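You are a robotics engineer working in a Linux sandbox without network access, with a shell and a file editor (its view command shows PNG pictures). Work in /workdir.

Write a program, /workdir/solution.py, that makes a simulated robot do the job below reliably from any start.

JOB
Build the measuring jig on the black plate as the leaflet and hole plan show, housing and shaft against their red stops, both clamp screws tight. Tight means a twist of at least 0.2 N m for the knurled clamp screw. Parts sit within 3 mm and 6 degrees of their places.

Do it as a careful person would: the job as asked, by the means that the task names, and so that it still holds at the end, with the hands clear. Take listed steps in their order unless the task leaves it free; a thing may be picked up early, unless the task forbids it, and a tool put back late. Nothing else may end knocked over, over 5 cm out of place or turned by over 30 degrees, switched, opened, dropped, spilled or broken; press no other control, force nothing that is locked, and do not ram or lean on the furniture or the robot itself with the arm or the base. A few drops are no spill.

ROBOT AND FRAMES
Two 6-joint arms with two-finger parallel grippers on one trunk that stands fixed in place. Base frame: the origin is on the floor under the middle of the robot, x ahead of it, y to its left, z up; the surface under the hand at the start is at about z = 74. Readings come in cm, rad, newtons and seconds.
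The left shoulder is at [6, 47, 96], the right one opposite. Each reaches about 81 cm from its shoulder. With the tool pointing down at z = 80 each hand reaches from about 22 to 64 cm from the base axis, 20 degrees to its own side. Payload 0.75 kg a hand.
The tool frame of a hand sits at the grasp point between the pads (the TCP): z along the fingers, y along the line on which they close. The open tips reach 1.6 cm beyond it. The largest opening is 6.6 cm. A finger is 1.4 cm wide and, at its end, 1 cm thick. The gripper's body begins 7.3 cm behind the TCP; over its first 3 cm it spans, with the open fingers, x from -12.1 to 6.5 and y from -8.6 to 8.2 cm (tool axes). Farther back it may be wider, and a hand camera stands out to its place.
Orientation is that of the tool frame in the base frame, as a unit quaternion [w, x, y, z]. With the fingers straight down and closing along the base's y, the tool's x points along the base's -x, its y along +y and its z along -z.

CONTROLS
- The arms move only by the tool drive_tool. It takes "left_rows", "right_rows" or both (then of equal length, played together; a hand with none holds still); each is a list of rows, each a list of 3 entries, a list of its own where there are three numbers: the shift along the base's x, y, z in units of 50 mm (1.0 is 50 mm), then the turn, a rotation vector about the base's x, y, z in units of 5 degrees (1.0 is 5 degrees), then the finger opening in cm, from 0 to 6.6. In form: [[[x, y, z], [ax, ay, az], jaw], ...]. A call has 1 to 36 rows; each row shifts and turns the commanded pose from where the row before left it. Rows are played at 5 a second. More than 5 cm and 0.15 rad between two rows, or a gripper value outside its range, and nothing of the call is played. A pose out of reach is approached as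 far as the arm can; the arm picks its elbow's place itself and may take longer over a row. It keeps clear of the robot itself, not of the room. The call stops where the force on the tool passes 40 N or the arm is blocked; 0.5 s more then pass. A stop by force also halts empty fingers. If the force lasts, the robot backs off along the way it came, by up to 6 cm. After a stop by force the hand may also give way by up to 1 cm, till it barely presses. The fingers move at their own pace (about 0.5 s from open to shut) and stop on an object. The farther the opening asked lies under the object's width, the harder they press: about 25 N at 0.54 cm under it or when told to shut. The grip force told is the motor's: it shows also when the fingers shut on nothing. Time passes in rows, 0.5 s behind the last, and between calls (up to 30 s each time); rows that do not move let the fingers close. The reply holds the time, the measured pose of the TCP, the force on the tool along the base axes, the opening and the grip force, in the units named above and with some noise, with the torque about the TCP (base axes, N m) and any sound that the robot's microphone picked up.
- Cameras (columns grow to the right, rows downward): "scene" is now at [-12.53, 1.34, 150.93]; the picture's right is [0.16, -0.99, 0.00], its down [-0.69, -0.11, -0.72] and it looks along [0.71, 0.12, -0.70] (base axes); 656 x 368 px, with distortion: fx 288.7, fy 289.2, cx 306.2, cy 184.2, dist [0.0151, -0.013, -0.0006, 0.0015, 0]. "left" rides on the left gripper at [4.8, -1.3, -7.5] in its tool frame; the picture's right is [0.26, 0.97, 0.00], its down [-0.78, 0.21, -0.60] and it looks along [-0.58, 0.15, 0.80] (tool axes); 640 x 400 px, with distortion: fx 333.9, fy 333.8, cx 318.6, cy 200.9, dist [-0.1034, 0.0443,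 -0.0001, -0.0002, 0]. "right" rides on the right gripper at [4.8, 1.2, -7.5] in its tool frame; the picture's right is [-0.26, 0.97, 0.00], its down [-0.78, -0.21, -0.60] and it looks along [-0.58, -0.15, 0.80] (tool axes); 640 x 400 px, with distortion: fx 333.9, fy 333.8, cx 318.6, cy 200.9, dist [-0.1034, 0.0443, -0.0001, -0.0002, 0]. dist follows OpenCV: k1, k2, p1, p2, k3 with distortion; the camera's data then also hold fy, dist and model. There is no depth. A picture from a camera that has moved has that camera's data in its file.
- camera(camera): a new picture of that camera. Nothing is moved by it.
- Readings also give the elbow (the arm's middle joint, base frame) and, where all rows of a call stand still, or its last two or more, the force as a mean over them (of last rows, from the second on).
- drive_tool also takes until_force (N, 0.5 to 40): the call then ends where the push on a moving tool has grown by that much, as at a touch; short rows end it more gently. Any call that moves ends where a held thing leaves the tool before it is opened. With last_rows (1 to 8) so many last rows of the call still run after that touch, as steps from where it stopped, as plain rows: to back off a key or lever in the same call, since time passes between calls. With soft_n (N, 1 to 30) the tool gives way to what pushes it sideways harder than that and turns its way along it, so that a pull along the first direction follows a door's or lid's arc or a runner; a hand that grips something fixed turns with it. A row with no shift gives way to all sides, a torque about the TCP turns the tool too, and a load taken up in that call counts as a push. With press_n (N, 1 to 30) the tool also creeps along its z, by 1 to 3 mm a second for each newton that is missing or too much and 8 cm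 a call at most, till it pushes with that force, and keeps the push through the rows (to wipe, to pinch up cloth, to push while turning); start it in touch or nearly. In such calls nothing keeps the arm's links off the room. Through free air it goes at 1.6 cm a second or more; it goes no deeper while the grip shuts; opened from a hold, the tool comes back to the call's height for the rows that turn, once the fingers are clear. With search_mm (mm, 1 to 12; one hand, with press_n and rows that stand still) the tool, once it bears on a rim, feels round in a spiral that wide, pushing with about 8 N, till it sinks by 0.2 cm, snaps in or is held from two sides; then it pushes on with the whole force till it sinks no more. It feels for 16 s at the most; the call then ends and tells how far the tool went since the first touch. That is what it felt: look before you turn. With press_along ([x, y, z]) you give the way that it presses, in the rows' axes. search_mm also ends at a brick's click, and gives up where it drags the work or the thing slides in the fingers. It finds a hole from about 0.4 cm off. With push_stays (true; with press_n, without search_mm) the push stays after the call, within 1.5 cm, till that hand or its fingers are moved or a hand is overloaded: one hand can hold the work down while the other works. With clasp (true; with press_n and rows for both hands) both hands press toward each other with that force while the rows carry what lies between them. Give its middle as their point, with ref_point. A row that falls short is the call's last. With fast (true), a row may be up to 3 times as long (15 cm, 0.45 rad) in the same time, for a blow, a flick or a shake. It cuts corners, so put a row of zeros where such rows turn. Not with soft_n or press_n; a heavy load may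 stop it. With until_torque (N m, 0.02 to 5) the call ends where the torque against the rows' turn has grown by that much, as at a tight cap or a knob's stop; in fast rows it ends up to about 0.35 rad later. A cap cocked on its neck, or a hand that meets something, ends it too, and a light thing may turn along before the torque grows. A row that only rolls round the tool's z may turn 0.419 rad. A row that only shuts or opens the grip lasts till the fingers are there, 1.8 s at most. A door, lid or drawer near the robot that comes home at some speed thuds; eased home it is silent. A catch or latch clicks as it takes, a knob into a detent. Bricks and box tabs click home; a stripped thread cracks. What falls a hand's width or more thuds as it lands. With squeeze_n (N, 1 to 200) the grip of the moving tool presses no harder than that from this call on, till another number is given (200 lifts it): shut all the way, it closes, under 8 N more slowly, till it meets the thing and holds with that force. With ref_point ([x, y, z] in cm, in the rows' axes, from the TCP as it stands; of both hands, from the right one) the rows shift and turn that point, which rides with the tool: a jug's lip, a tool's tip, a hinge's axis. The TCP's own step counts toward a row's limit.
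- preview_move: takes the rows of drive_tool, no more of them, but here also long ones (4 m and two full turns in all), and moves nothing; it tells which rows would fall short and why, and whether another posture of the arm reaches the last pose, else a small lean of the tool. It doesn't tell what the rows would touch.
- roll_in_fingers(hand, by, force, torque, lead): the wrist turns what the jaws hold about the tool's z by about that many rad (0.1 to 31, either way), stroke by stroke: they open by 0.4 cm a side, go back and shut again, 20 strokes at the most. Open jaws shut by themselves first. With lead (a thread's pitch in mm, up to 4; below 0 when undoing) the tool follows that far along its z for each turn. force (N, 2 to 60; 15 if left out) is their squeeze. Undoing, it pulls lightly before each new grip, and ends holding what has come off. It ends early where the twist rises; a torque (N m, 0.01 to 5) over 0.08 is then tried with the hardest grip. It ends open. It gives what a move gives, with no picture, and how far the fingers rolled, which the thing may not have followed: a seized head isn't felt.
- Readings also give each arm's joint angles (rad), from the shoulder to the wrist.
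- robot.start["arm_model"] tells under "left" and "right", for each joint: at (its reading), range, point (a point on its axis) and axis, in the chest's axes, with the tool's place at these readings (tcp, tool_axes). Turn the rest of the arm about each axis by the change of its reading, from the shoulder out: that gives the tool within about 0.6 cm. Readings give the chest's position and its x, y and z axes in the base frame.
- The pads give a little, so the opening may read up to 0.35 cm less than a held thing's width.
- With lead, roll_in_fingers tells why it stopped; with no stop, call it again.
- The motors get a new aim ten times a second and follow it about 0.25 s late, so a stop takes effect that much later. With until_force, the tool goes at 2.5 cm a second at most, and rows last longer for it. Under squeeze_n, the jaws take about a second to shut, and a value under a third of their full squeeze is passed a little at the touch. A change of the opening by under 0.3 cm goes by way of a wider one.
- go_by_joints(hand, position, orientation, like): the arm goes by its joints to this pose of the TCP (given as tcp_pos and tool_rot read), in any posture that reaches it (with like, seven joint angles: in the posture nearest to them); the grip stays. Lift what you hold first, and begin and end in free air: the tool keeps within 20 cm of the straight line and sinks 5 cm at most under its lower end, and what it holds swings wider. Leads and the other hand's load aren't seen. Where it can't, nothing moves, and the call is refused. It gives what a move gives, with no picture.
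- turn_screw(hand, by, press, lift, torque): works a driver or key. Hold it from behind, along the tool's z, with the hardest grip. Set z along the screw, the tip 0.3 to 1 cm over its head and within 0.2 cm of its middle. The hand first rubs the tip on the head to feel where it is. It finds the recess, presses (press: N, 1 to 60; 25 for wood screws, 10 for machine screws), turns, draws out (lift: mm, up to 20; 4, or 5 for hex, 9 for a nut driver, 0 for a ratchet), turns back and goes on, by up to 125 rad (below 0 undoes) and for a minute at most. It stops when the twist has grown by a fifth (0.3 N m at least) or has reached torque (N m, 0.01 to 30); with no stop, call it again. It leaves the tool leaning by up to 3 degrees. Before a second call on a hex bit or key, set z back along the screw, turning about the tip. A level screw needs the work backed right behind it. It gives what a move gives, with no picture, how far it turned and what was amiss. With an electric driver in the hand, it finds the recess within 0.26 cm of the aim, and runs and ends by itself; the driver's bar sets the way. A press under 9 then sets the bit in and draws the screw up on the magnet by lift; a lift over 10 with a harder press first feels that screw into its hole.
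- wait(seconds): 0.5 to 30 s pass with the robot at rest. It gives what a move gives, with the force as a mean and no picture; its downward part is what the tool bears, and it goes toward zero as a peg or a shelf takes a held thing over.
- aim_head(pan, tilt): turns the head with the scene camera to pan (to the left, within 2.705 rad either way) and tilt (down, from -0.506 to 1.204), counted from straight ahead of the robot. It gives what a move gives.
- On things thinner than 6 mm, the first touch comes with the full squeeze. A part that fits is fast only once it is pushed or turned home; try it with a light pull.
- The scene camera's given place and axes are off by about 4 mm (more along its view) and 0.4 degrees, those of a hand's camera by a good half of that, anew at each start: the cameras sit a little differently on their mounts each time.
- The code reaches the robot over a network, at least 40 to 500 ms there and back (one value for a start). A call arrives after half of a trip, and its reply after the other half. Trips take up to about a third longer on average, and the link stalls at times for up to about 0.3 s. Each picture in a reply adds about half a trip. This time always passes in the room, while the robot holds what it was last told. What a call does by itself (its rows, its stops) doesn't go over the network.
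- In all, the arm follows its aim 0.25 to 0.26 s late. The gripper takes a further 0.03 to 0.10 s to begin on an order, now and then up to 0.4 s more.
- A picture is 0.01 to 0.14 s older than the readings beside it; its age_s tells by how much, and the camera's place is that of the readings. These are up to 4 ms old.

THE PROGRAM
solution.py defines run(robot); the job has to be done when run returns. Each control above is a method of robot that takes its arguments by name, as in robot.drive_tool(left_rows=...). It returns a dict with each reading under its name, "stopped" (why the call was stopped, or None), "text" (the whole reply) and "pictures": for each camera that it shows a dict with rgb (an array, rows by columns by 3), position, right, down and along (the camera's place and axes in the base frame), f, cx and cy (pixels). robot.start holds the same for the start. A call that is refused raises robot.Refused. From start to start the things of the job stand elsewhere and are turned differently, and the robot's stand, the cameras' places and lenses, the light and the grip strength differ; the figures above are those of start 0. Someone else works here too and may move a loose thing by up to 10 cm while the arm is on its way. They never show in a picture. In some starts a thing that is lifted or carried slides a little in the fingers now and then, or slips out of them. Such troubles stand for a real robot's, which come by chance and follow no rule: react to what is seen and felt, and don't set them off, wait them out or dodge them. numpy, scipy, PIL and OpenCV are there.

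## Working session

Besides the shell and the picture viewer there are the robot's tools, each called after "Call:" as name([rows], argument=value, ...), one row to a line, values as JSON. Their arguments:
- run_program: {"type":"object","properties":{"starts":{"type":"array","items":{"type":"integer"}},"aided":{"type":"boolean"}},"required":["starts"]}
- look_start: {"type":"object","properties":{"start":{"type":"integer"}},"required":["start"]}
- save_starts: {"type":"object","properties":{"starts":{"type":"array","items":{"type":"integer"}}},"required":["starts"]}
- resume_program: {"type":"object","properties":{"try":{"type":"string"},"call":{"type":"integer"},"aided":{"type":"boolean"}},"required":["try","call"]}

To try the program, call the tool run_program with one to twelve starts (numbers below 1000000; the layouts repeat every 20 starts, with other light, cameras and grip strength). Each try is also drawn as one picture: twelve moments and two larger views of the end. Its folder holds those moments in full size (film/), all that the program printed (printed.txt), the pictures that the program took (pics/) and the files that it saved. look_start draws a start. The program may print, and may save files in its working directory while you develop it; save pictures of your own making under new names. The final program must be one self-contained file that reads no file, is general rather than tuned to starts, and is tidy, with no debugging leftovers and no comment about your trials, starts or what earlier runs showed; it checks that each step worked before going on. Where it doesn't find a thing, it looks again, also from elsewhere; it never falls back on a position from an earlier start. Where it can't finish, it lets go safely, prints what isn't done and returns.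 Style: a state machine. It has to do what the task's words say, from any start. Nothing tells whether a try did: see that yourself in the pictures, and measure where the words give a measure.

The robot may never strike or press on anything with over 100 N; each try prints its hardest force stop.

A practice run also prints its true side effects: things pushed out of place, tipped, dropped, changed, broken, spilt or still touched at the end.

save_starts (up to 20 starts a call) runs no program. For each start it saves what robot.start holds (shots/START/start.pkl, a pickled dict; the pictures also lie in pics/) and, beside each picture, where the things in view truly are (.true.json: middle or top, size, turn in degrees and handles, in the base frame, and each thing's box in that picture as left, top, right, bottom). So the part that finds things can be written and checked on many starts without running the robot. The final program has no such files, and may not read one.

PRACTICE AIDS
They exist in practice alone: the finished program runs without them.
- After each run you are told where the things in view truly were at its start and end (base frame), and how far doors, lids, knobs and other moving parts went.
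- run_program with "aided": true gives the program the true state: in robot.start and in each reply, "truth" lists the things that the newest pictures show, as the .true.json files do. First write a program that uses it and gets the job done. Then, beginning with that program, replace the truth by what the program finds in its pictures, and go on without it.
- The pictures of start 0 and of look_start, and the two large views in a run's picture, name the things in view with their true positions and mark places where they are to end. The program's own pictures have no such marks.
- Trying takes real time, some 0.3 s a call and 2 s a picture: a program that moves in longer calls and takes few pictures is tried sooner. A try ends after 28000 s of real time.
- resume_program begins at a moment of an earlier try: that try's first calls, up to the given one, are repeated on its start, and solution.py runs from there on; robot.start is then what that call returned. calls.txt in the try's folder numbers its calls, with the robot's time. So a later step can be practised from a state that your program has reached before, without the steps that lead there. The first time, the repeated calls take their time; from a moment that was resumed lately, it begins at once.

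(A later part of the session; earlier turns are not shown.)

```bash
cd /workdir; cat src/s60_work.py
```

```text
# ---------------------------------------------------------------------------------------------
# Hand work, with a look before and after each step
# ---------------------------------------------------------------------------------------------

SURE = 0.6
WIDE_REACHES = (0.6, 0.45, 0.3, 0.2, 0.12, 0.07, 0.05)
TIGHT, DRY_STROKES = 0.2, 2
SEEKS = [(0.12, 0, WAG), (0.22, 0, WAG), (0.12, -0.15, 1.4 * WAG), (0.3, 0, 1.4 * WAG), (0.12, 0.15, 1.8 * WAG),
         (0.22, -0.15, 1.8 * WAG), (0.03, 0, 1.8 * WAG)]
MOST_MENDINGS = 5


def squared(shape, pose):
    """The pose leaned about the shape's middle till its most upright axis is plumb."""
    axis = pose[:3, np.abs(pose[Z, :3]).argmax()]
    return nudged(pose @ shift(*shape.centre), np.r_[0, 0, 0, np.cross(axis * np.sign(axis[Z]), UP)]) @ shift(*-shape.centre)


class Worker:
    """Carries out moves. `width` is how wide the thing in the hand is between the fingers."""

    def __init__(self, cell):
        self.cell, self.width = cell, 0.0

    def approach(self, arm, tool, opening):
        """Bring the hand down to this pose from the free air above it."""
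        arm.trim = np.zeros(6)
        lowest = apply(tool, self.cell.outline(arm)[0])[:, Z].min()
        self.cell.travel(arm, arm.joints_for(moved(tool, max(SKY - 0.5 - lowest, 0) * UP)))
        if opening != arm.jaw:
            arm.set_jaw(opening)
        arm.slide(tool, 1.5)

    def trimmed(self, view):
        """The view; where it shows the plate's rings, they set it and its arm right."""
        arm = view.arm
        if arm.held:
            arm.held.pose = view.tool @ arm.grip
        holes = PLAIN_HOLES[~hidden(self.cell.bodies(), place(view.pose), PLAIN_HOLES)]
        found = pose_from_rings(view, view.pose, holes, (0.12, 0.003), 2)
        if found is not None:
            foot = inverse(arm.foot(arm.base, arm.errors))
            LOG('   trim', found[2], gap(view.pose, found[0]) * [10, 10, 10, 57, 57, 57])
            arm.trim = arm.trim + backward(foot @ found[0] @ inverse(arm.lens())) - backward(foot @ view.tool)
            view.update()
        else:
            LOG('   no rings', len(holes))
        return view

    def locate(self, thing, views, reaches=WIDE_REACHES):
        """Set the thing's pose to what the views show, plumb unless it clearly leans. A thing that is
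        not there is forgotten."""
        kind, shape, pose, bodies = thing.kind, thing.shape, thing.pose, self.cell.bodies(thing)

        def attempt(start, lean):
            found, support, extent = fit(shape, start, views, (0.5, 0.5, 0.12, lean, lean, 0.15), bodies, reaches)
            return support * extent / (extent + 0.7) + 0.04 * (lean < 0.01), kind.levelled(found)

        starts = [kind.levelled(pose)]
        if len(views) == 2 and (kind.spigot or kind is STRAPS):
            middle = shift(*kind.filling.mean(0))
            starts.append(starts[0] @ middle @ turn(Y if kind.spigot else Z, np.pi) @ inverse(middle))
        for jumps in (np.zeros((1, 3)), 0.8 * grid([-1, 1], [-1, 1], [0])):
            fits = [attempt(moved(start, jump), 0.05) for start in starts for jump in jumps]
            fits += [attempt(squared(shape, start), 0.003) for start in (starts[0], max(fits, key=first)[1])
                     if np.abs(start[Z, :3]).max() > np.cos(0.1)]
            merit, found = max(fits, key=first)
            LOG('   locate', ['%.2f' % one[0] for one in fits], gap(pose, kind.nearest_twin(found, pose)) * [10, 10, 10, 57, 57, 57], place(found))
            if merit > SURE:
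                thing.pose = kind.nearest_twin(found, pose)
                return
        self.cell.forget(thing)
        raise Setback('the %s is not where it was' % kind.name)

    def take(self, move):
        """Close in on the thing, looking at it on the way, and grip it."""
        thing, arm, self.width = move.thing, move.arm, move.width
        planned = thing.kind.nearest_twin(thing.pose, move.tool @ inverse(move.hold))
        thing.pose, hold, views = planned, inverse(planned) @ move.tool, []
        self.approach(arm, backed_off(move.tool, 5), min(move.width + JAW_ROOM, FULL_OPENING))
        for distance in (2.2, 0.35):
            views.append(HandView(arm))
            self.locate(thing, views)
            if (np.abs(gap(move.tool, thing.pose @ hold)) > np.repeat([0.7, 0.14], 3)).any():
                raise Setback('the %s has shifted' % thing.kind.name)
            arm.slide(backed_off(thing.pose @ hold, distance), 0.8)
        arm.settle(shift(*PAD), thing.pose @ hold @ shift(*PAD), across=0.1)
        self.locate(thing, views + [HandView(arm)], WIDE_REACHES[3:])
        pad = move.hold @ shift(*PAD)
        off = gap(shift(*PAD), inverse(arm.tool()) @ thing.pose @ pad) * [1, 0, 1, 0, 1, 0]
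        arm.set_jaw(0.0, 5)
        LOG('   grip', off * [10, 10, 10, 57, 57, 57], arm.opening, move.width)
        arm.held, arm.grip = thing, nudged(shift(*PAD), off) @ inverse(pad)
        self.width = max(arm.opening, 0.7) if move.rough else move.width
        self.feel(arm)

    def lift(self, arm):
        """Draw what the hand has gripped out of any hole that it stands in."""
        arm.load, start = arm.held.kind.mass, arm.tool() @ arm.grip
        arm.hoist(arm.grip, moved(start, (arm.held.kind.spigot + 0.6) * UP))
        self.feel(arm)

    def holds(self, arm):
        """Whether the fingers have a proper hold. A thing that has slipped out of them, or that they
        have gripped badly and not lifted, is given up and forgotten."""
        if -0.5 < arm.opening - self.width < 0.35:
            return True
        if arm.opening > 0.3 and arm.load:
            self.width = arm.opening
        else:
            arm.held.pose = arm.tool() @ arm.grip
            self.cell.forget(arm.held)
            self.open(arm)
        return False

    def feel(self, arm):
        name = arm.held.kind.name
        if not self.holds(arm):
            raise Setback('the fingers have no proper hold of the %s' % name)

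    def open(self, arm):
        arm.held, arm.load = None, 0.0
        arm.set_jaw(min(self.width + JAW_ROOM, FULL_OPENING), 4)

    def check_grip(self, arm, spread=1.0):
        """See how the hand lies to the plate, and how the thing lies in the hand."""
        self.feel(arm)
        shape, view = arm.held.shape, self.trimmed(HandView(arm))
        own = [View(view.picture, arm.lens(), finger_bodies(np.eye(4), arm.opening), 0.003)]
        pivot, down = apply(inverse(arm.grip), PAD[None])[0], -view.tool[Z, :3] * [1, 0, 1]
        best = fit(shape, arm.grip, own, spread * np.array([0.07, 0.12, 0.07, 0.015, 0.025, 0.015]), pivot=pivot)
        initial = best
        if best[1] < 0.75:
            starts = [shift(*PAD + slid * down) @ turn(Y, angle) @ shift(*-PAD) @ arm.grip
                      for slid in (0, 0.35, 0.7) for angle in (0, -0.15, 0.15, -0.35, 0.35)]
            other = max((fit(shape, start, own, (0.25, 0.08, 0.25, 0.015, 0.12, 0.015), pivot=pivot) for start in starts),
                        key=lambda one: one[1] * one[2] / (one[2] + 0.5))
            best = other if other[1] > best[1] + 0.1 else best
        LOG('   in hand %.2f %.2f %.1f' % (initial[1], best[1], best[2]), gap(arm.grip @ shift(*pivot), best[0] @ shift(*pivot)) * [10, 10, 10, 57, 57, 57], arm.opening)
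        if best[1] > 0.45:
            arm.grip = best[0]
        arm.held.pose = view.tool @ arm.grip
        return view

    def strap_offset(self, seat, view):
        """For a screw's seat: how far the hole in its strap lies from the thread."""
        strap = next(thing for thing in self.cell.things if thing.kind is STRAPS and thing.seat and thing.seat.name == seat.name)
        pose, support, extent = self.in_seat(strap, strap.seat, [view])
        LOG('   strap %.2f %.1f' % (support, extent), strap.seat.miss(pose) * [10, 10, 10, 57, 57, 57])
        if extent > 4:
            if support < 0.45 or length(strap.seat.miss(pose)[:3]) > 0.4:
                raise Setback('the strap at %s has shifted' % seat.name)
            strap.pose = pose
        return strap.seat.miss(strap.pose)[:3] * [1, 1, 0]

    def insert(self, arm, seat, stance, view):
        """Feel the thing's tip into its hole, or its hole on to the pin. A screw is left just above its thread."""
        target, screw = stance @ seat.tip, seat.kind is SCREWS
        for pattern in SEEKS:
            point = arm.grip @ seat.tip
            mouth = moved(target, seat.depth * UP + (self.strap_offset(seat, view) if screw else 0))
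            if arm.seek(point, mouth, *pattern):
                height = arm.press(point, target, WAG / 2, 0.4 if screw else -0.6)
                LOG('   pressed %.2f' % height, gap(target, arm.tool() @ point) * [10, 10, 10, 57, 57, 57])
                if height < (0.4 if screw else 0.3) and length(gap(target, arm.tool() @ point)[:2]) < 0.42:
                    return arm.settle(point, moved(target, 0.15 * UP), 0.07, 0.15, 5) if screw else arm.relax()
            else:
                LOG('   missed')
            arm.hoist(point, moved(mouth, 0.4 * UP))
            view = self.check_grip(arm, 0.6)
        raise Setback('the %s does not go in at %s' % (seat.kind.name, seat.name))

    def lay(self, arm, seat, stance):
        """Set the thing down, a little short of its stops if it has any."""
        if seat.push.any():
            arm.slide(moved(stance, 0.7 * UP - 0.45 * seat.push) @ inverse(arm.grip))
            self.check_grip(arm, 0.5)
        height = arm.press(arm.grip @ seat.tip, moved(stance @ seat.tip, -0.2 * seat.push))
        LOG('   laid %.2f' % height, gap(stance, arm.tool() @ arm.grip) * [10, 10, 10, 57, 57, 57])
        arm.relax()

    def push_home(self, arm, seat):
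        """Slide the gripped thing against the stops of its seat. Arm and pads give, so the camera tells how
        far it has got; while it sticks, the aim runs ahead."""
        lead, before = np.zeros(6), np.zeros(6)
        for _ in range(16):
            view = self.trimmed(HandView(arm))
            pose, support, _ = self.in_seat(arm.held, seat, [view])
            if support > SURE:
                arm.grip = inverse(view.tool) @ pose
            pose = view.tool @ arm.grip
            LOG('   pushed %.2f' % support, seat.gaps(pose) * 10, lead * [10, 10, 10, 57, 57, 57])
            if (np.abs(seat.gaps(pose) + STOP_LEAN) < 0.06).all():
                break
            miss = (seat.miss(pose) - np.r_[STOP_LEAN * seat.push, 0, 0, 0]) * np.r_[seat.push, 0, 0, len(seat.stops) > 1]
            sticks = (miss * before > 0) & (np.abs(miss) > 0.7 * np.abs(before))
            lead, before = np.where(sticks, lead - 0.6 * miss, 0.5 * lead * (miss * before > 0)), miss
            arm.edge(arm.grip, nudged(pose, np.clip(lead, -0.25, 0.25) - np.clip(0.7 * miss, -0.15, 0.15)), False, False)

    def put(self, arm, seat, stance):
        thing, planned = arm.held, arm.grip
        above = moved(stance, (seat.depth + seat.hover) * UP - 0.45 * seat.push)
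        self.approach(arm, above @ inverse(arm.grip), 0.0)
        view = self.check_grip(arm)
        if (np.abs(gap(planned, arm.grip)) > np.repeat([0.5, 0.12], 3)).any():
            stance = Planner(self.cell, thing).stance(arm, inverse(arm.grip), self.width, seat)
            if stance is None:
                raise Setback('the %s has slid too far in the fingers' % thing.kind.name)
            return self.put(arm, seat, stance)
        if seat.depth:
            self.insert(arm, seat, stance, view)
        else:
            self.lay(arm, seat, stance)
        if seat.stops:
            self.push_home(arm, seat)
        self.release(arm, seat)

    def shove(self, move):
        """Bring a thing that lies nearly right against its stops, without lifting it."""
        move.thing.mendings += 1
        self.take(move)
        self.push_home(move.arm, move.seat)
        self.release(move.arm, move.seat)

    def release(self, arm, seat):
        """Let go, and note where the thing has come to be and whether that is its place in the jig."""
        thing = arm.held
        thing.pose = arm.tool() @ arm.grip
        self.open(arm)
        arm.slide(backed_off(arm.tool(), 4.5), 0.8)
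        views = [self.trimmed(HandView(arm))]
        if seat in JIG:
            pose, support, extent = self.in_seat(thing, seat, views)
            LOG('   confirm %.2f %.1f' % (support, extent), seat.miss(pose) * [10, 10, 10, 57, 57, 57], seat.gaps(pose) * 10)
            if support > SURE and seat.takes(pose, 0.2 * (thing.kind is SCREWS or thing.mendings >= MOST_MENDINGS)):
                thing.pose, thing.seat, thing.mishaps = pose, seat, 0
                return
        self.locate(thing, views)
        if seat in JIG:
            raise Setback('the %s is not well seated at %s' % (thing.kind.name, seat.name))

    def in_seat(self, thing, seat, views):
        """Fit a thing that should be in this seat, free to move the way that the seat lets it."""
        starts, pivot = [thing.kind.nearest_twin(seat.pose, thing.pose)], None
        if thing.kind is SCREWS:
            spread = (0.2, 0.2, 0.06, 0.03, 0.03, 0.1)
        elif thing.kind.spigot:
            spread, pivot = (0.02, 0.02, 0.03, 0.05, 0.05, 0.1) if thing.seat else (0.03, 0.03, 0.3, 0.02, 0.02, 0.1), (0, 0, -1)
        else:
            spread = (0.3, 0.3, 0.03, 0.01, 0.01, 0.1)
            starts.append(moved(starts[0], gap(starts[0], thing.pose)[:3] * [1, 1, 0]))
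        fits = [fit(thing.shape, start, views, spread, self.cell.bodies(thing), pivot=pivot) for start in starts]
        return max(fits, key=lambda one: one[1])

    def inspect(self):
        """Look over the jig from several sides. Returns the things that are out of place, and the views."""
        cell, wrong = self.cell, []
        things = [thing for thing in cell.things if thing.seat and thing.kind is not SCREWS]
        cell.views = []
        plan = cell.plan_views(np.array([thing.middle() for thing in things]), 3, distance=21)
        views = [self.trimmed(cell.look_from(arm, joints)) for arm, joints in plan]
        for thing in things:
            covered = heights(cell.bodies(thing), place(thing.pose)[None, :2])[0] > thing.middle()[Z]
            pose, support, extent = self.in_seat(thing, thing.seat, views)
            LOG('   inspect', thing.kind.name, thing.seat.name, covered, '%.2f %.1f' % (support, extent), thing.seat.miss(pose) * [10, 10, 10, 57, 57, 57], thing.seat.gaps(pose) * 10)
            if extent > 5 and not (covered and thing.kind.spigot):
                thing.pose = pose if support > 0.45 else thing.pose
                if support < 0.45 or not thing.seat.takes(pose, 0.04):
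                    wrong.append(thing)
        for thing, stop in itertools.product(things, things):
            if stop.seat.name in thing.seat.stops and thing not in wrong and stop not in wrong:
                apart = distance_to([(thing.shape, thing.pose)], apply(stop.pose, np.array([2.3 * UP]))).min() - 0.6
                LOG('   apart', stop.seat.name, '%.2f' % apart)
                wrong += [stop] * bool(apart > 0.17)
        return wrong, views

    def let_go(self, arm):
        """Put down what the hand holds, wherever it can."""
        self.cell.rise(arm)
        planner, held = Planner(self.cell, arm.held), (arm, inverse(arm.grip), self.width)
        found = (planner.way_out(*held, planner.on_mat(arm.held.kind.lies))
                 or planner.way_out(*held, planner.on_mat([arm.tool() @ arm.grip])))
        if found is None:
            raise Setback('there is no room to put the %s down' % arm.held.kind.name)
        self.put(arm, *found)

    def sweep(self, move):
        arm, thing = move.arm, move.thing
        self.approach(arm, moved(move.start, 3 * UP), 0.0)
        arm.slide(moved(move.start, 0.4 * UP))
        arm.settle(shift(*PAD), move.start @ shift(*PAD), 0.15)
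        thing.pose = moved(thing.pose, (place(move.end) - place(move.start)) / 2)
        self.cell.forget(thing)
        arm.slide(move.end, 0.4, learn=False)
        arm.slide(moved(move.end, 0.5 * unit(place(move.start) - place(move.end)) + 0.5 * UP))

    def drop(self, arm):
        """As a last resort: lower what the hand holds on to whatever is under it, and let go."""
        skin = apply(arm.tool() @ arm.grip, arm.held.shape.skin)
        arm.slide(moved(arm.tool(), -(skin[:, Z] - heights(self.cell.bodies(arm.held), skin[:, :2])).min() * UP), learn=False)
        self.open(arm)

    def sight_screw(self, arm, screw):
        """See how far down the screw has gone."""
        view, start = self.trimmed(HandView(arm)), shift(*HOLES[screw.seat.name]) @ shift(z=screw.pose[Z, 3])
        pose, support, _ = fit(SCREW, start, [view], (0.05, 0.05, 0.15, 0.02, 0.02, 0.01), self.cell.bodies(screw))
        LOG('   screw %.2f' % support, place(pose), 'expected %.2f' % screw.pose[Z, 3], np.arccos(pose[2, 2]) / DEG)
        if support < 0.45:
            self.cell.forget(screw)
            raise Setback('the screw is no longer in its hole')
        screw.pose = moved(start, gap(start, pose)[Z] * UP)

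    def stroke(self, arm, screw, holds, dry):
        """Grip the screw's head, unless the stroke is to be dry, and turn through these holds. Returns
        the twist that the wrist reads at the end."""
        pad, axis = shift(*PAD), shift(*HOLES[screw.seat.name])
        levels = screw.pose[Z, 3] - (not dry) * THREAD_PITCH * ARC_STEP * np.arange(len(holds)) / (2 * np.pi)
        tools = axis @ shift(z=np.maximum(levels, SCREW_SEATED)) @ holds
        arm.settle(pad, tools[0] @ pad, 0.1, 0.15, 5)
        if not dry:
            arm.set_jaw(0.0, 5)
        played = arm.follow(arm.joints_for(moved(tools, -0.1 * UP)), learn=False)
        twist = arm.tool()[:3, Z] @ arm.reply[arm.side + '_moment'] / arm.tool()[Z, Z]
        LOG('   stroke', arm.opening, 'twist %.2f' % twist, arm.reply[arm.side + '_moment'], arm.reply[arm.side + '_ft_force'], gap(tools[-1] @ pad, arm.tool() @ pad) * [10, 10, 10, 57, 57, 57])
        screw.pose = axis @ shift(z=max(levels[-1], SCREW_SEATED))
        arm.relax()
        arm.set_jaw(SCREWS.widths[0] + JAW_ROOM, 3)
        if not played:
            raise Setback('the stroke round the screw was cut short')
        return twist

    def strokes(self, screw, longest, dry=0):
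        """Stroke after stroke round the screw's head, the first few of them dry, with a look now and then.
        Yields the turns made so far and the latest twist; the fingers are open then."""
        arm, holds = Planner(self.cell, screw).arc(longest)
        turns = (len(holds) - 1) * ARC_STEP / (2 * np.pi)
        LOG('  arc', arm.side, turns * 360, np.arccos(min(1, -holds[0, 2, 2])) / DEG, holds[0, 2, 0])
        self.approach(arm, backed_off(shift(*place(screw.pose)) @ holds[0], 2), SCREWS.widths[0] + JAW_ROOM)
        self.sight_screw(arm, screw)
        arm.slide(screw.pose @ holds[0])
        for count in itertools.count(1 - dry):
            twist = self.stroke(arm, screw, holds, count < 1)
            if count % 3 == 0:
                self.sight_screw(arm, screw)
            yield max(count, 0) * turns, twist
            arm.find_aim()
            arm.insist(arm.follow(arm.joints_for(moved(screw.pose @ holds[::-1], 0.1 * UP))))

    def run_down(self, screw):
        """Turn the screw in long strokes till it is nearly down."""
        for turns, _ in self.strokes(screw, 150 * DEG):
            if screw.pose[Z, 3] < SCREW_NEARLY_DOWN:
                return
            if turns > 2.6 and screw.pose[Z, 3] > SCREW_STANDING - 0.1:
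                screw.seat = None
                raise Setback('the thread does not take the screw')
            if turns > 7:
                raise Setback('the screw does not go down')

    def tighten(self, screw):
        """Turn the screw in short strokes, in which the fingers may slip without wandering off its head, till
        it has resisted four of them with enough twist beyond that of the wrist's own friction."""
        twists = []
        for turns, twist in self.strokes(screw, 60 * DEG, DRY_STROKES):
            twists.append(twist)
            beyond = np.array(twists[DRY_STROKES:][-4:]) - np.mean(twists[:DRY_STROKES])
            if len(beyond) == 4 and beyond.mean() > TIGHT and beyond.min() > 0.7 * TIGHT and screw.pose[Z, 3] < SCREW_NEARLY_DOWN:
                screw.tight = True
                return
            if turns > 4.5:
                raise Setback('the screw does not tighten')
```

```bash
cd /workdir; cat src/xh.py; cat st.sh lg.sh sb.sh; ls runs/018_start29; tail -20 runs/018_start29/printed.txt; tail -20 runs/018_start29/log.txt; tail -5 runs/018_start29/calls.txt
```

```text
# ---- development harness ----
import time,pickle,os,traceback,io
np.set_printoptions(precision=2,suppress=True,linewidth=220)
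_LOGF=[None]
def LOG(*a,end='\n'):
    if _LOGF[0] is None: _LOGF[0]=open('log.txt','a',buffering=1)
    print(*a,end=end,file=_LOGF[0])
START=int(os.getcwd().split('start')[-1]) if 'start' in os.getcwd() else -1
CS={2:(56,-5),3:(41,0),4:(41,10),5:(41,10),13:(41,10),17:(41,10),6:(51,0),19:(51,0),10:(56,0),11:(41,20),16:(36,5)}
CENTRE=np.r_[CS.get(START%20,(46,5)),76]
class Wire:
    def __init__(s,robot): s.r=robot; s.start=robot.start; s.Refused=robot.Refused; s.calls=0; s.pics=0; s.clock=0; s.truth=[]
    def __getattr__(s,name):
        f=getattr(s.r,name)
        def call(**kw):
            s.calls+=1; out=f(**kw); s.clock=out.get('clock',s.clock)
            if name=='camera':
                s.pics+=1; s.truth=out.get('truth',[])
                for p in out['pictures'].values(): p['id']=s.pics
            odd={k:v for k,v in out.items() if k not in s.start and k not in('stopped','text','taken','truth','pictures') and 'joints allow' not in k and 'mean force' not in k and 'stops so far' not in k}
            if odd or out.get('stopped'): LOG('   !!',s.calls,out.get('stopped'),odd)
            return out
        return call
def _names():
    N={id(v):k for k,v in globals().items() if isinstance(v,(Kind,Shape)) or (isinstance(v,type) and k[0].isupper())}
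    N.update({id(s):'JIG%d'%k for k,s in enumerate(FULL_JIG)}); N.update({id(v):'FINGERS%d'%k for k,v in FINGERS.items()}); return N
FULL_JIG=list(JIG)
def dumps(obj):
    N=_names(); f=io.BytesIO(); p=pickle.Pickler(f); p.persistent_id=lambda o:'robot' if isinstance(o,Wire) else N.get(id(o)); p.dump(obj); return f.getvalue()
def loads(b,robot=None):
    u=pickle.Unpickler(io.BytesIO(b))
    u.persistent_load=lambda k:robot if k=='robot' else FULL_JIG[int(k[3:])] if k[:3]=='JIG' else FINGERS[int(k[7:])] if k[:7]=='FINGERS' and k[-1]=='1' else globals()[k]
    return u.load()
_fit=fit; _REC=[False,None]
def fit(shape,pose,views,*a,**kw):
    out=_fit(shape,pose,views,*a,**kw)
    if _REC[0]:
        V=[(v.pid,v.pose,v.fingers,v.slack) for v in views]
        with open('fits.pkl','ab') as f: pickle.dump(dumps((_REC[1].robot.calls,shape,pose,V,a,kw,out)),f)
    return out
_vinit=View.__init__
def _vi(s,picture,*a,**k): _vinit(s,picture,*a,**k); s.pid=picture.get('id',0)
View.__init__=_vi
def TRUE(job,thing):
    T=[t for t in job.robot.truth if thing.kind.name in t['name']]
    if T:
        t=min(T,key=lambda t:length(t['centre']-CENTRE-thing.middle())); return 'truth %s yaw %s tilt %s est-true %s'%((t['centre']-CENTRE),t['yaw'],t['tilt'],(thing.middle()-t['centre']+CENTRE)*10)
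    return ''
_T0=time.time(); _LAST=[None]
class Enough(Exception): pass
def MARK(job,state):
    name=state.__name__; m=job.move; w=job.robot; _REC[:]=[name not in('survey','search','prepare'),job]
    if _LAST[0] in('put','fetch','sweep','shove') and m: LOG('   ',TRUE(job,m.thing))
    _LAST[0]=name
    txt=''
    if name in('fetch','shove'): txt='%s %s > %s %s cost %.1f lean %.0f%s w%.1f'%(m.thing.kind.name,m.thing.middle(),m.seat.name,m.arm.side,m.cost,np.arccos(min(1,-m.tool[2,2]))/DEG,'c' if m.tool[2,0]<0 else 'd',m.width)
    if name=='put': T=m.stance@m.hold; txt='lean %.0f%s'%(np.arccos(min(1,-T[2,2]))/DEG,'c' if T[2,0]<0 else 'd')
    if name=='sweep': txt='%s %s %s'%(m.thing.kind.name,m.thing.middle(),place(m.end)-place(m.start))
    LOG('[%s] call %d pic %d sim %.0f real %.0f cpu %.0f'%(name,w.calls,w.pics,w.clock,time.time()-_T0,time.process_time()),txt)
    if name in('choose',):
        job.cell.views=[]; os.makedirs('st',exist_ok=True); open('st/%d.pkl'%w.calls,'wb').write(dumps((job,name,list(JIG),{k:v for k,v in w.start.items() if k!='truth'} if not os.path.exists('st/start') else None)))
        if not os.path.exists('st/start'): open('st/start','wb').write(pickle.dumps(w.start))
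    if name=='choose' and time.time()-_T0>LIMIT: raise Enough()
LIMIT=1e9; SUBSETS={}; RESUME={}
def run(robot):
    w=Wire(robot); state=None
    if START in SUBSETS: JIG[:]=[FULL_JIG[k] for k in SUBSETS[START]]
    if START in RESUME:
        d,n=RESUME[START]; job,name,jig,_=loads(open('/workdir/runs/%s/st/%d.pkl'%(d,n),'rb').read(),w); JIG[:]=jig; w.calls=n
        w.start=pickle.load(open('/workdir/runs/%s/st/start'%d,'rb')); state=getattr(job,name)
    else: job=Job(w)
    try: job.run(state)
    except Enough: print('time limit')
    except Exception: LOG(traceback.format_exc()); print(traceback.format_exc()[-300:])
    LOG('END',w.calls,w.pics,w.clock,time.time()-_T0,time.process_time())
#!/bin/bash
# states and setbacks
grep -E "^\[|SETBACK|!!|^search" runs/$1/log.txt | grep -vE "^\[(choose|recover)" | cut -c1-230 | sed -E 's/ pic ([0-9]*) sim [0-9]*/ p\1/; s/ real [0-9]* cpu [0-9]*//; s/ +/ /g; s/\[ /[/g; s/ \]/]/g'
#!/bin/bash
# lg.sh run_start fromcall nlines
awk -v c="call $2 " 'index($0,c){f=1} f' /workdir/runs/$1/log.txt | grep -v 'mean force' | sed -E 's/ +/ /g; s/\[ /[/g; s/ \]/]/g; s/edge want/e/' | head -${3:-60} | cut -c1-${4:-170}
#!/bin/bash
# sb.sh run_start pattern before after
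grep -vE '^    edge|along|inspect |^\[(choose|recover)' /workdir/runs/$1/log.txt | sed -E 's/ +/ /g; s/\[ /[/g; s/ \]/]/g; s/ real [0-9]+ cpu [0-9]+//' | cut -c1-200 | grep -B${3:-8} -A${4:-4} -m${5:-1} -E "$2"
calls.txt
film
film.png
fits.pkl
log.txt
pics
printed.txt
solution.py
st
Setback: the rest post is not where it was
   trim 9 [-0.19 -0.44  0.45 -0.05  0.1  -0.  ]
   in hand 0.89 0.89 10.3 [-0.06 -0.53 -0.11  0.07  1.   -0.02] 1.45
    edge want [ -1.57   2.34 -11.01] left [ 0.71 -0.37  1.74 -0.49 -0.42  0.03] F [-10.1, 8.7, 1.0] dq [-1.26 -3.85 -0.3   3.61 -0.34 -2.99] True 0.0
    edge want [ 0.71 -0.37 -3.  ] left [-0.07  1.27 -0.52 -0.13 -0.19  0.26] F [-3.7, 3.4, 1.5] dq [ 1.29 -0.28  2.41  1.25  0.57 -2.39] False 0.01
      along -0.12 at -0.02 -0.08 h -0.12
    edge want [-0.07  1.27 -3.  ] left [-1.02  0.45 -1.79 -0.03 -0.15  0.23] F [1.6, -1.4, 2.0] dq [-1.18  4.45 -2.06  1.65  2.95 -4.23] False 0.01
      along -0.12 at -0.02 0.05 h -0.24
    edge want [-1.02  0.45 -3.  ] left [-0.7   0.1  -0.88 -0.14 -0.18  0.25] F [-6.0, 5.2, 2.1] dq [-0.6   2.43 -1.17 -0.13  1.87 -2.74] False 0.01
      along -0.12 at -0.07 0.05 h -0.46
    edge want [ 0.09 -0.8  -4.47] left [-0.78 -0.52 -1.55 -0.2  -0.08  0.13] F [-0.7, 1.4, 4.1] dq [-0.92  1.4   3.35 -2.52 -5.03  0.87] False 0.0
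    edge want [-0.78 -0.52 -3.  ] left [-0.52 -0.28 -1.61 -0.17 -0.19  0.13] F [1.2, 0.7, 3.7] dq [-1.08  2.36  1.18 -0.32 -3.31 -0.46] False 0.0
    edge want [-0.52 -0.28 -3.  ] left [-0.3  -0.23 -0.79 -0.28 -0.22  0.15] F [0.9, 1.8, 2.5] dq [-0.19  0.82  1.52 -1.52 -2.53  0.71] False 0.0
    edge want [-0.3  -0.23 -3.  ] left [-0.3  -0.32 -1.79 -0.28 -0.22  0.15] F [0.2, 0.1, 2.8] dq [-0.43  3.76 -0.61 -1.23 -2.36  0.55] False 0.0
    edge want [-0.3  -0.32 -3.  ] left [-0.31 -0.32 -2.8  -0.28 -0.22  0.15] F [-0.3, 1.9, 7.1] dq [-0.4   5.29 -0.02 -1.51 -4.59  1.46] False 0.0
    edge want [-0.31 -0.32 -5.  ] left [-0.51 -0.29 -5.   -0.23 -0.09  0.  ] F [-5.8, 6.9, 9.7] dq [-0.43 11.52 -3.96 -1.65 -3.43  3.66] False 0.0
   pressed -0.05 [ 0.51  0.29 -0.49  0.23  0.09 -0.  ]
   trim 10 [ 0.09  0.4  -0.68  0.02  0.01 -0.02]
   confirm 0.90 11.4 [ 0.11 -0.01  0.5  -0.17  0.52  0.  ] []
    truth [-6.   3.   1.3] yaw 153.0 tilt 0 est-true [0.23 0.03 0.5 ]
[choose] call 460 pic 79 sim 695 real 991 cpu 30 
456 688.9 s drive_tool
457 689.9 s drive_tool
458 692.4 s drive_tool
459 694.6 s drive_tool
460 694.7 s camera
```

```bash
cd /workdir; dmesg 2>/dev/null | tail -5; free -m; cat /sys/fs/cgroup/memory.events /sys/fs/cgroup/memory.peak /sys/fs/cgroup/memory.max 2>/dev/null; ls -la runs/018_start29/st | tail -4; cat fx.py
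```

```text
               total        used        free      shared  buff/cache   available
Mem:            3987         362        3497          13         360        3624
Swap:              0           0           0
-rw-r--r-- 1 agent agent   26277 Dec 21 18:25 393.pkl
-rw-r--r-- 1 agent agent   26439 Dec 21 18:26 426.pkl
-rw-r--r-- 1 agent agent   26597 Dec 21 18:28 460.pkl
-rw-r--r-- 1 agent agent 2267394 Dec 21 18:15 start
# replay recorded fits: from fx import *; F=fits('014_start20'); show(F[k])
from fake import *
import dv,os,cv2
G=dv.__dict__; _f=G['fit']; _v=View.__init__; exec(open('/workdir/src/xh.py').read(),G); G['fit']=_f; View.__init__=_v; G['LOG']=print
def picture(run,pid):
    names=sorted([n for n in os.listdir('/workdir/runs/%s/pics'%run) if n.endswith('png') and not n.startswith('000_')],key=lambda n:int(n.split('_')[0])); n='/workdir/runs/%s/pics/'%run+names[pid-1]
    p=json.load(open(n[:-3]+'json')); p['rgb']=cv2.imread(n)[...,::-1].copy(); return p
def fits(run):
    f=open('/workdir/runs/%s/fits.pkl'%run,'rb'); out=[]
    try:
        while 1: out.append((run,)+G['loads'](pickle.load(f)))
    except EOFError: return out
def views(rec): return [View(picture(rec[0],pid),pose,fg,sl) for pid,pose,fg,sl in rec[4]]
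def sname(s): return [k for k,v in G.items() if v is s][0]
def show(rec,pose=None,size=200,scale=2,k=-1): return overlay(views(rec)[k],[(rec[2],rec[7][0] if pose is None else pose)],size,scale,bodies=rec[5][1] if len(rec[5])>1 else ())
def state(run,n): return G['loads'](open('/workdir/runs/%s/st/%d.pkl'%(run,n),'rb').read(),Fake(pickle.load(open('/workdir/runs/%s/st/start'%run,'rb'))))[0]
def save(ims,cols=3,name='/workdir/v.png'):
    h=max(i.shape[0] for i in ims); w=max(i.shape[1] for i in ims); S=np.zeros((h*-(-len(ims)//cols),w*cols,3),np.uint8)
    for k,i in enumerate(ims): S[k//cols*h:k//cols*h+i.shape[0],k%cols*w:k%cols*w+i.shape[1]]=i
    cv2.imwrite(name,S[...,::-1])
def pics(run): return sorted([n for n in os.listdir('/workdir/runs/%s/pics'%run) if n.endswith('png') and not n.startswith('000_')],key=lambda n:int(n.split('_')[0]))
def hand_view(c,run,pid):
    side=pics(run)[pid-1][:-4].split('_')[1]
    if side=='scene': return None
    p=picture(run,pid); a=[a for a in c.arms if a.side==side][0]; v=HandView.__new__(HandView)
    v.picture,v.arm,v.joints,v.opening=p,a,backward(inverse(a.shoulder)@camera_pose(p)@inverse(a.mount)),6.6; View.__init__(v,p,np.eye(4)); v.update(); return v
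def survey(run,last,first=1):
    c=state(run,min(int(n[:-4]) for n in os.listdir('/workdir/runs/%s/st'%run) if n[0]!='s')).cell
    c.views=[v for v in (hand_view(c,run,k) for k in range(first,last+1)) if v]; return c
```

```bash
cd /workdir; cat src/s55_plan.py
```

```text
# ---------------------------------------------------------------------------------------------
# Planning: which arm takes a thing how, and where it is set down on the way if need be
# ---------------------------------------------------------------------------------------------

STEEPEST_LEAN, STEEPEST_JAWS = 62 * DEG, 35 * DEG
STOPOVER_COST, UNCHECKED_COST, HIDDEN_TIP_COST = 5.0, 1.0, 10.0
ARC_STEP = 7.5 * DEG
MOST_RESCUES = 10
JOINT_ROOM = np.array([0.07, 0.015, 0.07, 0.07, 0.07, 0.07])

Move = collections.namedtuple('Move', 'cost thing arm tool hold width seat stance rough', defaults=[False])
Sweep = collections.namedtuple('Sweep', 'cost thing arm start end after')


def backed_off(tools, distance):
    """Poses on the way in and out: midway between straight up and back along the fingers."""
    return moved(tools, distance * unit(UP - tools[..., :3, Z]))


def wrists(arm, tools):
    """Where the wrist is for these poses, counted from the shoulder."""
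    return place(tools) - HAND * tools[:, :3, Z] - place(arm.foot(arm.base, arm.errors))


def strain(arm, tools):
    """How awkward these poses are for the arm; infinite where it cannot take them and rise from them."""
    costs, wrist = np.full(len(tools), np.inf), wrists(arm, tools)
    index = np.nonzero((length(wrist) < 59.5) & (length(wrist + 9.5 * UP) < 59.9) & (length(wrist[:, :2]) > 14)
                       & (-tools[:, Z, Z] > np.cos(STEEPEST_LEAN)) & (np.abs(tools[:, Z, Y]) < np.sin(STEEPEST_JAWS)))[0]
    joints = arm.joints_for(tools[index])
    _, _, bend, roll, pitch, spin = joints.T
    costs[index] = np.where(within_limits(joints, JOINT_ROOM), 0, np.inf) + (
        (np.arccos(np.clip(-tools[index, Z, Z], -1, 1)) / 0.7) ** 2 + 8 * tools[index, Z, Y] ** 2 + 0.3 * roll ** 2
        + 1.5 * ramp(-bend, -0.85, -0.4) + ramp(-pitch, -0.65, -0.3) + ramp(pitch, 1.85, 2.05) + ramp(np.abs(spin), 2.6, 2.9))
    return costs


def bodies_of(things):
    return [(PLATE, UPRIGHT)] + [(thing.shape, thing.pose) for thing in things]


def distance_to(bodies, points):
    return np.min([shape.distance(apply(inverse(pose), points)) for shape, pose in bodies] + [np.full(len(points), np.inf)], 0)


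class Planner:
    """Plans for one thing among the others, which are those of the cell unless they are given."""

    def __init__(self, cell, thing, others=None):
        self.cell, self.thing, self.kind = cell, thing, thing.kind
        self.others = [other for other in (cell.things if others is None else others) if other is not thing]
        self.obstacles = bodies_of(self.others) + cell.walls(None)[:-2]
        self.loose = [(other.shape, other.pose) for other in self.others if other.seat is None and other.kind.loose]
        self.open_holes = PLAIN_HOLES[heights(bodies_of(self.others), PLAIN_HOLES[:, :2]) < 0.1]

    def around(self, pose, reach):
        return [body for body in self.obstacles if distance_to([body], place(pose)[None])[0] < reach]

    def room(self, pose, tools, openings):
        """How much room the hand has at these poses, and on its ways in and out, with the thing in that pose."""
        around, room = self.around(pose, 28), np.full(len(tools), 0.4)
        for opening in np.unique(openings):
            points, needs = hand_points(opening)
            for way, itself in [(tools, 0), (backed_off(tools, 1.5), 1), (backed_off(tools, 3.2), 1),
                                (backed_off(tools, 5), 1), (moved(tools, 2 * UP), 0), (moved(tools, 4.5 * UP), 0)]:
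                index = np.nonzero((openings == opening) & (room > 0))[0]
                if len(index):
                    room[index] = np.minimum(room[index], clearance(
                        way[index], points, needs, around + [(self.kind.shape, pose)] * itself, enough=0.4))
        return room

    def crowding(self, pose, tools, openings):
        room = self.room(pose, tools, openings)
        return np.where(room > 0, 1.5 * (1 - room / 0.4) ** 2, np.inf)

    def blindness(self, arm, pose, tools):
        """A cost for seeing few of the plate's rings from just above these poses."""
        if not len(tools) or length(PLAIN_HOLES[:, :2] - place(pose)[:2]).min() > 3:
            return 0.0
        return 1.2 * np.exp(-self.cell.sights(arm, moved(tools, 3 * UP), self.open_holes, 2.0)[0].sum(1) / 4)

    def tools(self, pose, holds):
        """The tool's poses for each hold and each of the thing's stances in this pose."""
        return self.kind.levelled(pose) @ self.kind.stances @ holds[:, None]

    def costs(self, pose, exact=True, holds=None, widths=None):
        """For each arm and hold: the least cost of having the thing in this pose, and the tool's pose then."""
        holds, widths = (self.kind.holds, self.kind.widths) if holds is None else (holds, widths)
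        tools = self.tools(pose, holds)
        flat = tools.reshape(-1, 4, 4)
        costs = np.array([strain(arm, flat) for arm in self.cell.arms])
        if exact:
            index = np.nonzero(np.isfinite(costs).any(0))[0]
            costs[:, index] += self.crowding(pose, flat[index], np.repeat(widths + JAW_ROOM, tools.shape[1])[index])
            for arm, own in zip(self.cell.arms, costs):
                own[np.isfinite(own)] += self.blindness(arm, pose, flat[np.isfinite(own)])
        else:
            costs += UNCHECKED_COST
        costs = costs.reshape((-1,) + tools.shape[:2]) + self.kind.stance_costs
        return costs.min(2), tools[np.arange(len(holds)), costs.argmin(2)]

    def stance(self, arm, hold, width, seat):
        """The pose in which this arm can best put the thing into the seat with this hold, or None."""
        costs, tools = (values[self.cell.arms.index(arm), 0] for values in self.costs(seat.pose, True, hold[None], np.array([width])))
        return tools @ inverse(hold) if np.isfinite(costs) else None

    def grasp_cost(self, pose):
        """About the least cost of taking the thing from this pose."""
        kind = self.kind
        for some in np.split(np.argsort((self.costs(pose, False)[0] + kind.hold_costs).min(0)), [6, 30]):
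            cost = (self.costs(pose, True, kind.holds[some], kind.widths[some])[0] + kind.hold_costs[some]).min(initial=np.inf)
            if np.isfinite(cost):
                break
        return cost

    def seat_costs(self, seat, exact):
        blocked = exact and distance_to(self.loose, apply(seat.pose, self.kind.shape.skin)).min() < 0.5
        costs = self.costs(seat.pose, exact)[0] + (np.inf if blocked else 0.0)
        if self.kind is SCREWS and seat.depth:
            eyes = place(self.kind.holds @ self.cell.arms[0].lens()) - place(seat.tip)
            costs += HIDDEN_TIP_COST * (length(eyes[:, :2]) < 0.28 * eyes[:, Z])
        return costs

    def buried(self):
        """Whether another thing lies on this one."""
        return any(distance_to([(self.kind.shape, self.thing.pose)], apply(shift(z=-0.4) @ other.pose, other.shape.skin)).min() < -0.15
                   for other in self.others if other.seat is None and other.kind.loose and other.middle()[Z] > self.thing.middle()[Z] + 0.2)

    def free_spots(self, count):
        """Places on the mat with room for the thing: some between the arms, some near it."""
        spots = self.cell.open_mat(1.0)
        spots = spots[within(self.cell.seen_mat, spots, 5.5) & ((spots[:, X] < 0) | (np.abs(spots[:, Y]) > 30))]
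        room = np.minimum(distance_to(self.obstacles, spots), self.kind.shape.radius + 4)
        spots, room = spots[room > 4.5], room[room > 4.5]
        reaches = np.array([length(spots - place(arm.base @ arm.shoulder)) for arm in self.cell.arms])
        prices = np.array([reaches.max(0), length(spots - self.thing.middle()) + 2 * np.abs(reaches.min(0) - 46)]) - 1.5 * room
        chosen = []
        for k in range(min(count, len(spots))):
            chosen.append(spots[prices[k % 2].argmin()])
            prices += 100 * (length(spots - chosen[-1]) < 7)
        return np.reshape(chosen, (-1, 3)) * [1, 1, 0] + TABLE * UP

    def on_mat(self, lies):
        """Seats at free places on the mat, with the thing lying in one of these ways."""
        shape, seats = self.kind.shape, []
        for spot, lie in itertools.product(self.free_spots(6), lies):
            lying = pose_from(lie[:3, :3], np.zeros(3)) @ shift(*-shape.centre)
            for pose in shift(*spot) @ ROUND[::24 if self.kind.round and abs(lie[Z, Z]) == 1 else 2] @ shift(z=-apply(lying, shape.corners)[:, Z].min()) @ lying:
                skin = apply(pose, shape.skin[::4])
                if distance_to(self.obstacles, skin).min() > 1.2 and within(self.cell.seen_mat, skin, 1.0).all():
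                    seats.append(Seat(self.kind, pose, 'the mat', shape.centre))
        return seats

    def stopovers(self):
        """Seats in which the thing can wait: in spare holes of the plate, or lying on the mat."""
        kind, seats = self.kind, []
        if kind.spigot and kind is not SCREWS:
            taken = bodies_of(self.others)[1:] + [(seat.kind.shape, seat.pose) for seat in FULL_JIG]
            seats += [in_hole(kind, name, yaw) for name, hole in HOLES.items() for yaw in range(0, 1 if kind.round else 180, 30)
                      if distance_to(taken, hole + np.arange(0.5, 5)[:, None] * UP).min() > 1.55]
        seats += self.on_mat([lie for lie in kind.lies if lie[Z, Z] < 0.5] if kind.spigot else kind.lies[:1])
        return [seat for seat in seats if length(seat.miss(self.thing.pose) * np.repeat([1, 5], 3)) > 1.5]

    def way_out(self, arm, hold, width, seats):
        """The easiest of these seats that the thing can be put in with this hold, and its pose there."""
        own = self.cell.arms.index(arm)
        costs = [self.costs(seat.pose, False, hold[None], np.array([width]))[0][own, 0] for seat in seats]
        for k in np.argsort(costs)[:np.isfinite(costs).sum()]:
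            stance = self.stance(arm, hold, width, seats[k])
            if stance is not None:
                return seats[k], stance

    def first_move(self, goal, direct=True):
        """The first move on the best route to the goal, or None. Unless the route is to be direct, the
        thing will wait at its first stopover, and it does not matter what is in the way of the goal now."""
        kind = self.kind
        start, tools = self.costs(self.thing.pose)
        start = start + kind.hold_costs
        seats, table, exact = [goal], [self.seat_costs(goal, direct)], {0}
        if not np.isfinite(start).any() or not np.isfinite(table[0]).any() or self.buried():
            return None
        if not direct or (start + table[0]).min() > STOPOVER_COST + 2:
            seats += self.stopovers()
            table += [self.seat_costs(seat, False) for seat in seats[1:]]
        table = np.array(table)
        while len(exact) < 40:
            onward = [np.r_[0, np.full(len(seats) - 1, np.inf)]]
            for _ in range(3):
                carried = (table + onward[-1][:, None, None]).min(0)
                onward.append(np.r_[0, STOPOVER_COST + (table[1:] + kind.hold_costs + carried).min((1, 2), initial=np.inf)])
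            totals = start + table + onward.pop()[:, None, None]
            totals[0] += 0 if direct else np.inf
            first, arm, hold = np.unravel_index(totals.argmin(), totals.shape)
            if not np.isfinite(totals.min()):
                return None
            route = [first]
            while route[-1] != 0:
                route.append((table[route[-1]] + kind.hold_costs + table + onward.pop()[:, None, None]).min((1, 2)).argmin())
            if exact.issuperset(route):
                tool, arm, hold, width = tools[arm, hold], self.cell.arms[arm], kind.holds[hold], kind.widths[hold]
                return Move(totals.min(), self.thing, arm, tool, hold, width, seats[first], self.stance(arm, hold, width, seats[first]))
            for k in set(route) - exact:
                table[k] = self.seat_costs(seats[k], True)
            exact.update(route)

    def arc(self, longest):
        """The arm and the holds, one after the other, for the best clockwise stroke round a standing screw's head."""
        angles, arcs = -np.arange(0, 2 * np.pi - 0.01, ARC_STEP), []
        holds = [hold for hold, _, _ in grips(0, 1.5, 2.6, 0, [0], STEEP, slice(1))]
        pose = shift(*HOLES[self.thing.seat.name]) @ shift(z=SCREW_SEATED)
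        for arm, hold in itertools.product(self.cell.arms, holds):
            tools = pose @ turn(Z, angles) @ hold
            costs = strain(arm, tools)
            good = np.isfinite(costs)
            costs[good] += self.crowding(pose, tools[good], np.full(good.sum(), 2.6 + JAW_ROOM))
            joints = arm.joints_for(tools)
            for first, count in itertools.product(range(len(angles)), range(4, round(longest / ARC_STEP) + 2)):
                index = (first + np.arange(count)) % len(angles)
                if np.abs(np.diff(joints[index], axis=0)).max() < 0.3:
                    arcs.append((costs[index].mean() + 70 / count, arm, turn(Z, angles[index]) @ hold))
        cost, *arc = min(arcs, key=lambda arc: arc[0], default=[np.inf])
        if not np.isfinite(cost):
            raise Setback('no hand can turn the screw at ' + self.thing.seat.name)
        return arc

    def rough_holds(self, arm):
        """The (cost, tool pose, width) of ways in which the fingers would meet the thing on opposite
        sides, square to it or not; the less a small miss would change that, the better."""
        pose, away = self.thing.pose, self.thing.middle() - place(arm.base @ arm.shoulder)
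        heading, lean, spin, short = RANDOM.uniform([-1, 0, -np.pi, -0.3], [1, STEEPEST_LEAN, np.pi, 0.7], (12000, 4)).T
        tools = (shift(*apply(pose, RANDOM.choice(self.kind.filling, len(lean))).T) @ turn(Z, np.arctan2(away[Y], away[X]) + heading)
                 @ turn(Y, -lean) @ FINGERS_DOWN @ turn(Z, spin) @ shift(*-PAD) @ shift(z=-short))
        tools = tools[np.isfinite(strain(arm, tools))][:2500]
        x, y, z = np.moveaxis(apply(inverse(tools) @ pose, self.kind.shape.skin), -1, 0)
        covered = np.minimum(1.8 - z, 0.5 + 0.28 * (1.8 - z) - np.abs(x - PAD[X]))
        sides = np.array([[np.where(covered > depth, side * y, -9).max(1) for side in (-1, 1)] for depth in (-0.25, -0.1, 0.3, 0.55)])
        tools, widths = tools @ shift(y=(sides[1, 1] - sides[1, 0]) / 2), 0.3 * np.round(sides[1].sum(0) / 0.3)
        costs = (strain(arm, tools) + 3 * np.minimum(sides[0] - sides[3], 0.8).sum(0)
                 + 12 * self.kind.mass * length((place(tools @ shift(*PAD)) - self.thing.middle())[:, :2]))
        good = np.isfinite(costs) & ((sides[1] - sides[2]).max(0) < 0.24) & (widths > 1) & (widths + JAW_ROOM < FULL_OPENING)
        costs = costs[good] + self.crowding(pose, tools[good], widths[good] + JAW_ROOM)
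        return [(cost, tool, width) for cost, tool, width in zip(costs, tools[good], widths[good]) if np.isfinite(cost)
                and distance_to([(self.kind.shape, pose)], apply(tool, hand_points(width + JAW_ROOM)[0])).min() > 0]

    def haul(self):
        """A move with a rough hold that sets the thing down on a free part of the mat, or None."""
        holds = [] if self.buried() else [(*one, arm) for arm in self.cell.arms for one in self.rough_holds(arm)]
        LOG('  rough holds', len(holds))
        seats = self.on_mat([lie for lie in self.kind.lies if lie[Z, Z] > -0.5] if self.kind.spigot else self.kind.lies[:1])
        for cost, tool, width, arm in sorted(holds, key=first)[:15]:
            hold = inverse(self.thing.pose) @ tool
            found = self.way_out(arm, hold, width, seats)
            if found:
                return Move(cost, self.thing, arm, tool, hold, width, *found, rough=True)

    def pushes(self):
        """Ways to push the thing with a fingertip: where, which way, how far, and its pose then. Where it
        is tall it topples; else it slides with even friction under it, and sticks to the finger."""
        shape, pose, middle = self.kind.shape, self.thing.pose, self.thing.middle()
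        skin = apply(pose, shape.skin) - middle
        axis = np.linalg.svd((skin - skin.mean(0)) * [1, 1, 0], full_matrices=False)[2][0]
        gyration, bottom = np.mean(length(skin[:, :2]) ** 2), skin[:, Z].min()
        for way in turn(Z, np.arange(0, 360, 22.5) * DEG)[:, :3, :3] @ axis:
            side = np.cross(UP, way)
            along, across = skin @ way, skin @ side
            if np.ptp(skin[:, Z]) > 1.5 * np.ptp(along):
                fallen = nudged(shift(*middle - bottom * way), np.r_[0, 0, 0, np.pi / 2 * side]) @ shift(*-middle) @ pose
                fallen = moved(fallen, (middle[Z] + bottom - apply(fallen, shape.corners)[:, Z].min()) * UP)
                if self.fits(fallen, 0.3):
                    yield middle + along.min() * way, way, 2.0, fallen
                continue
            for share in (0.12, 0.3, 0.5, 0.7, 0.88):
                spot, angle = skin[(along + 3 * np.abs(across - across.min() - share * np.ptp(across))).argmin()], 0.0
                here, ahead, aside = shape.distance(apply(inverse(pose), middle + spot - 0.3 * way + 0.1 * np.array([0 * way, way, side])))
                for distance in np.arange(0.5, 6.6, 0.5) if here - ahead > 0.6 * abs(aside - here) else ():
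                    angle += 0.5 * np.cross(turn(Z, angle)[:3, :3] @ spot, way)[Z] / (gyration + spot[:2] @ spot[:2])
                    after = shift(*(middle + spot + distance * way)) @ turn(Z, angle) @ shift(*-middle - spot) @ pose
                    if abs(angle) > 1.1 or not self.fits(after, -0.1 if distance < 2 else 0.3):
                        break
                    if distance in (2.0, 3.5, 5.0, 6.5):
                        yield middle + spot, way, distance, after

    def fits(self, pose, room):
        """Whether the thing, pushed to this pose, is on the mat and that far from what is around it."""
        skin = apply(moved(pose, 0.5 * UP), self.kind.shape.skin[::3])
        return (distance_to(self.around(pose, 12), skin).min() > room and within(self.cell.mat, skin, 1.0).all()
                and distance_to(self.loose, skin).min() > 4 * room)

    def shortfall(self, pose):
        """By about how many cm the best hold on the thing in this pose lacks reach and room."""
        tools = self.tools(pose, self.kind.holds)
        openings, tools = np.repeat(self.kind.widths + JAW_ROOM, tools.shape[1]), tools.reshape(-1, 4, 4)
        index = np.nonzero((tools[:, Z, Z] < -0.65) & (np.abs(tools[:, Z, Y]) < 0.5))[0]
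        lacks = np.maximum(np.min([length(wrists(arm, tools[index])) for arm in self.cell.arms], 0) - 58, 0)
        some = np.nonzero(lacks < lacks.min(initial=99) + 4)[0]
        some = RANDOM.permutation(some)[:50]
        return (lacks[some] + 2.5 * (0.4 - self.room(pose, tools[index[some]], openings[index[some]]))).min(initial=99)

    def stroke(self, arm, spot, way, distance):
        """The easiest (cost, start, end) of the shut fingers for such a push, made more or less near their ends."""
        points, needs = hand_points(0.0)
        away = spot - place(arm.base @ arm.shoulder)
        heading, lean, spin, beyond = grid([-40, -20, 0, 20, 40], np.arange(0, 62, 5), [0, 45, -45, 90, -90, 160, -160], [0.4, 1.1, 1.8]).T
        levels = apply(self.thing.pose, self.kind.shape.corners)[:, Z]
        floor = max(levels.min(), TABLE) + 0.25
        tools = (shift(*spot[:2], np.clip(spot[Z], floor + 0.3, (floor + levels.max()) / 2))
                 @ turn(Z, np.arctan2(away[Y], away[X]) + heading * DEG) @ turn(Y, -lean * DEG) @ FINGERS_DOWN
                 @ turn(Z, spin * DEG) @ shift(*-PAD) @ shift(z=beyond - 0.8))
        starts = moved(tools, np.maximum(floor - apply(tools, FINGER_POINTS)[..., Z].min(1), 0)[:, None] * UP)
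        costs = strain(arm, moved(starts, -way)) + strain(arm, moved(starts, distance * way)) + 2 * np.abs(beyond - 1)
        starts, costs = starts[np.isfinite(costs)], costs[np.isfinite(costs)]
        touching = np.arange(len(starts))
        while len(touching):
            starts[touching] = moved(starts[touching], -0.3 * way)
            touching = touching[clearance(starts[touching], points[::2], 0.45, [(self.kind.shape, self.thing.pose)], -np.inf) < 0]
        for share, lift in ((0, 0), (1, 0), (0.5, 0), (0, 3), (1, 3)):
            tools = moved(starts, share * (distance + 0.6) * way + lift * UP)
            good = np.isfinite(strain(arm, tools)) | (lift > 0)
            good[good] = clearance(tools[good], points, needs, self.around(self.thing.pose, 34)) > 0
            good[good] = clearance(tools[good], points, needs + 0.5, self.loose, -np.inf) > 0
            starts, costs = starts[good], costs[good]
        return min(zip(costs, starts, moved(starts, (distance + 0.6) * way)), key=first, default=None)

    def sweep(self):
        """A push with the fingertips that brings the thing nearer to where it can be taken, or None."""
        sweeps = []
        ranked = [(self.shortfall(after) + 0.1 * distance + RANDOM.uniform(0, 0.4 * self.thing.rescues), spot, way, distance, after)
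                  for spot, way, distance, after in self.pushes()]
        for lack, *push, after in sorted(ranked, key=first):
            for arm in self.cell.arms:
                stroke = self.stroke(arm, *push)
                if stroke:
                    sweeps.append(Sweep(2 * lack + 0.2 * stroke[0] + 0.5 * min(self.grasp_cost(after), 10), self.thing, arm, *stroke[1:], after))
            if len(sweeps) >= 8:
                break
        return min(sweeps, key=first, default=None)

    def rescue(self):
        """For a thing that cannot be taken properly: a haul or a sweep, or None."""
        if self.thing.rescues < MOST_RESCUES:
            haul = self.haul()
            return haul if haul and haul.cost < 8 and self.thing.mishaps % 3 < 2 else self.sweep() or haul
```

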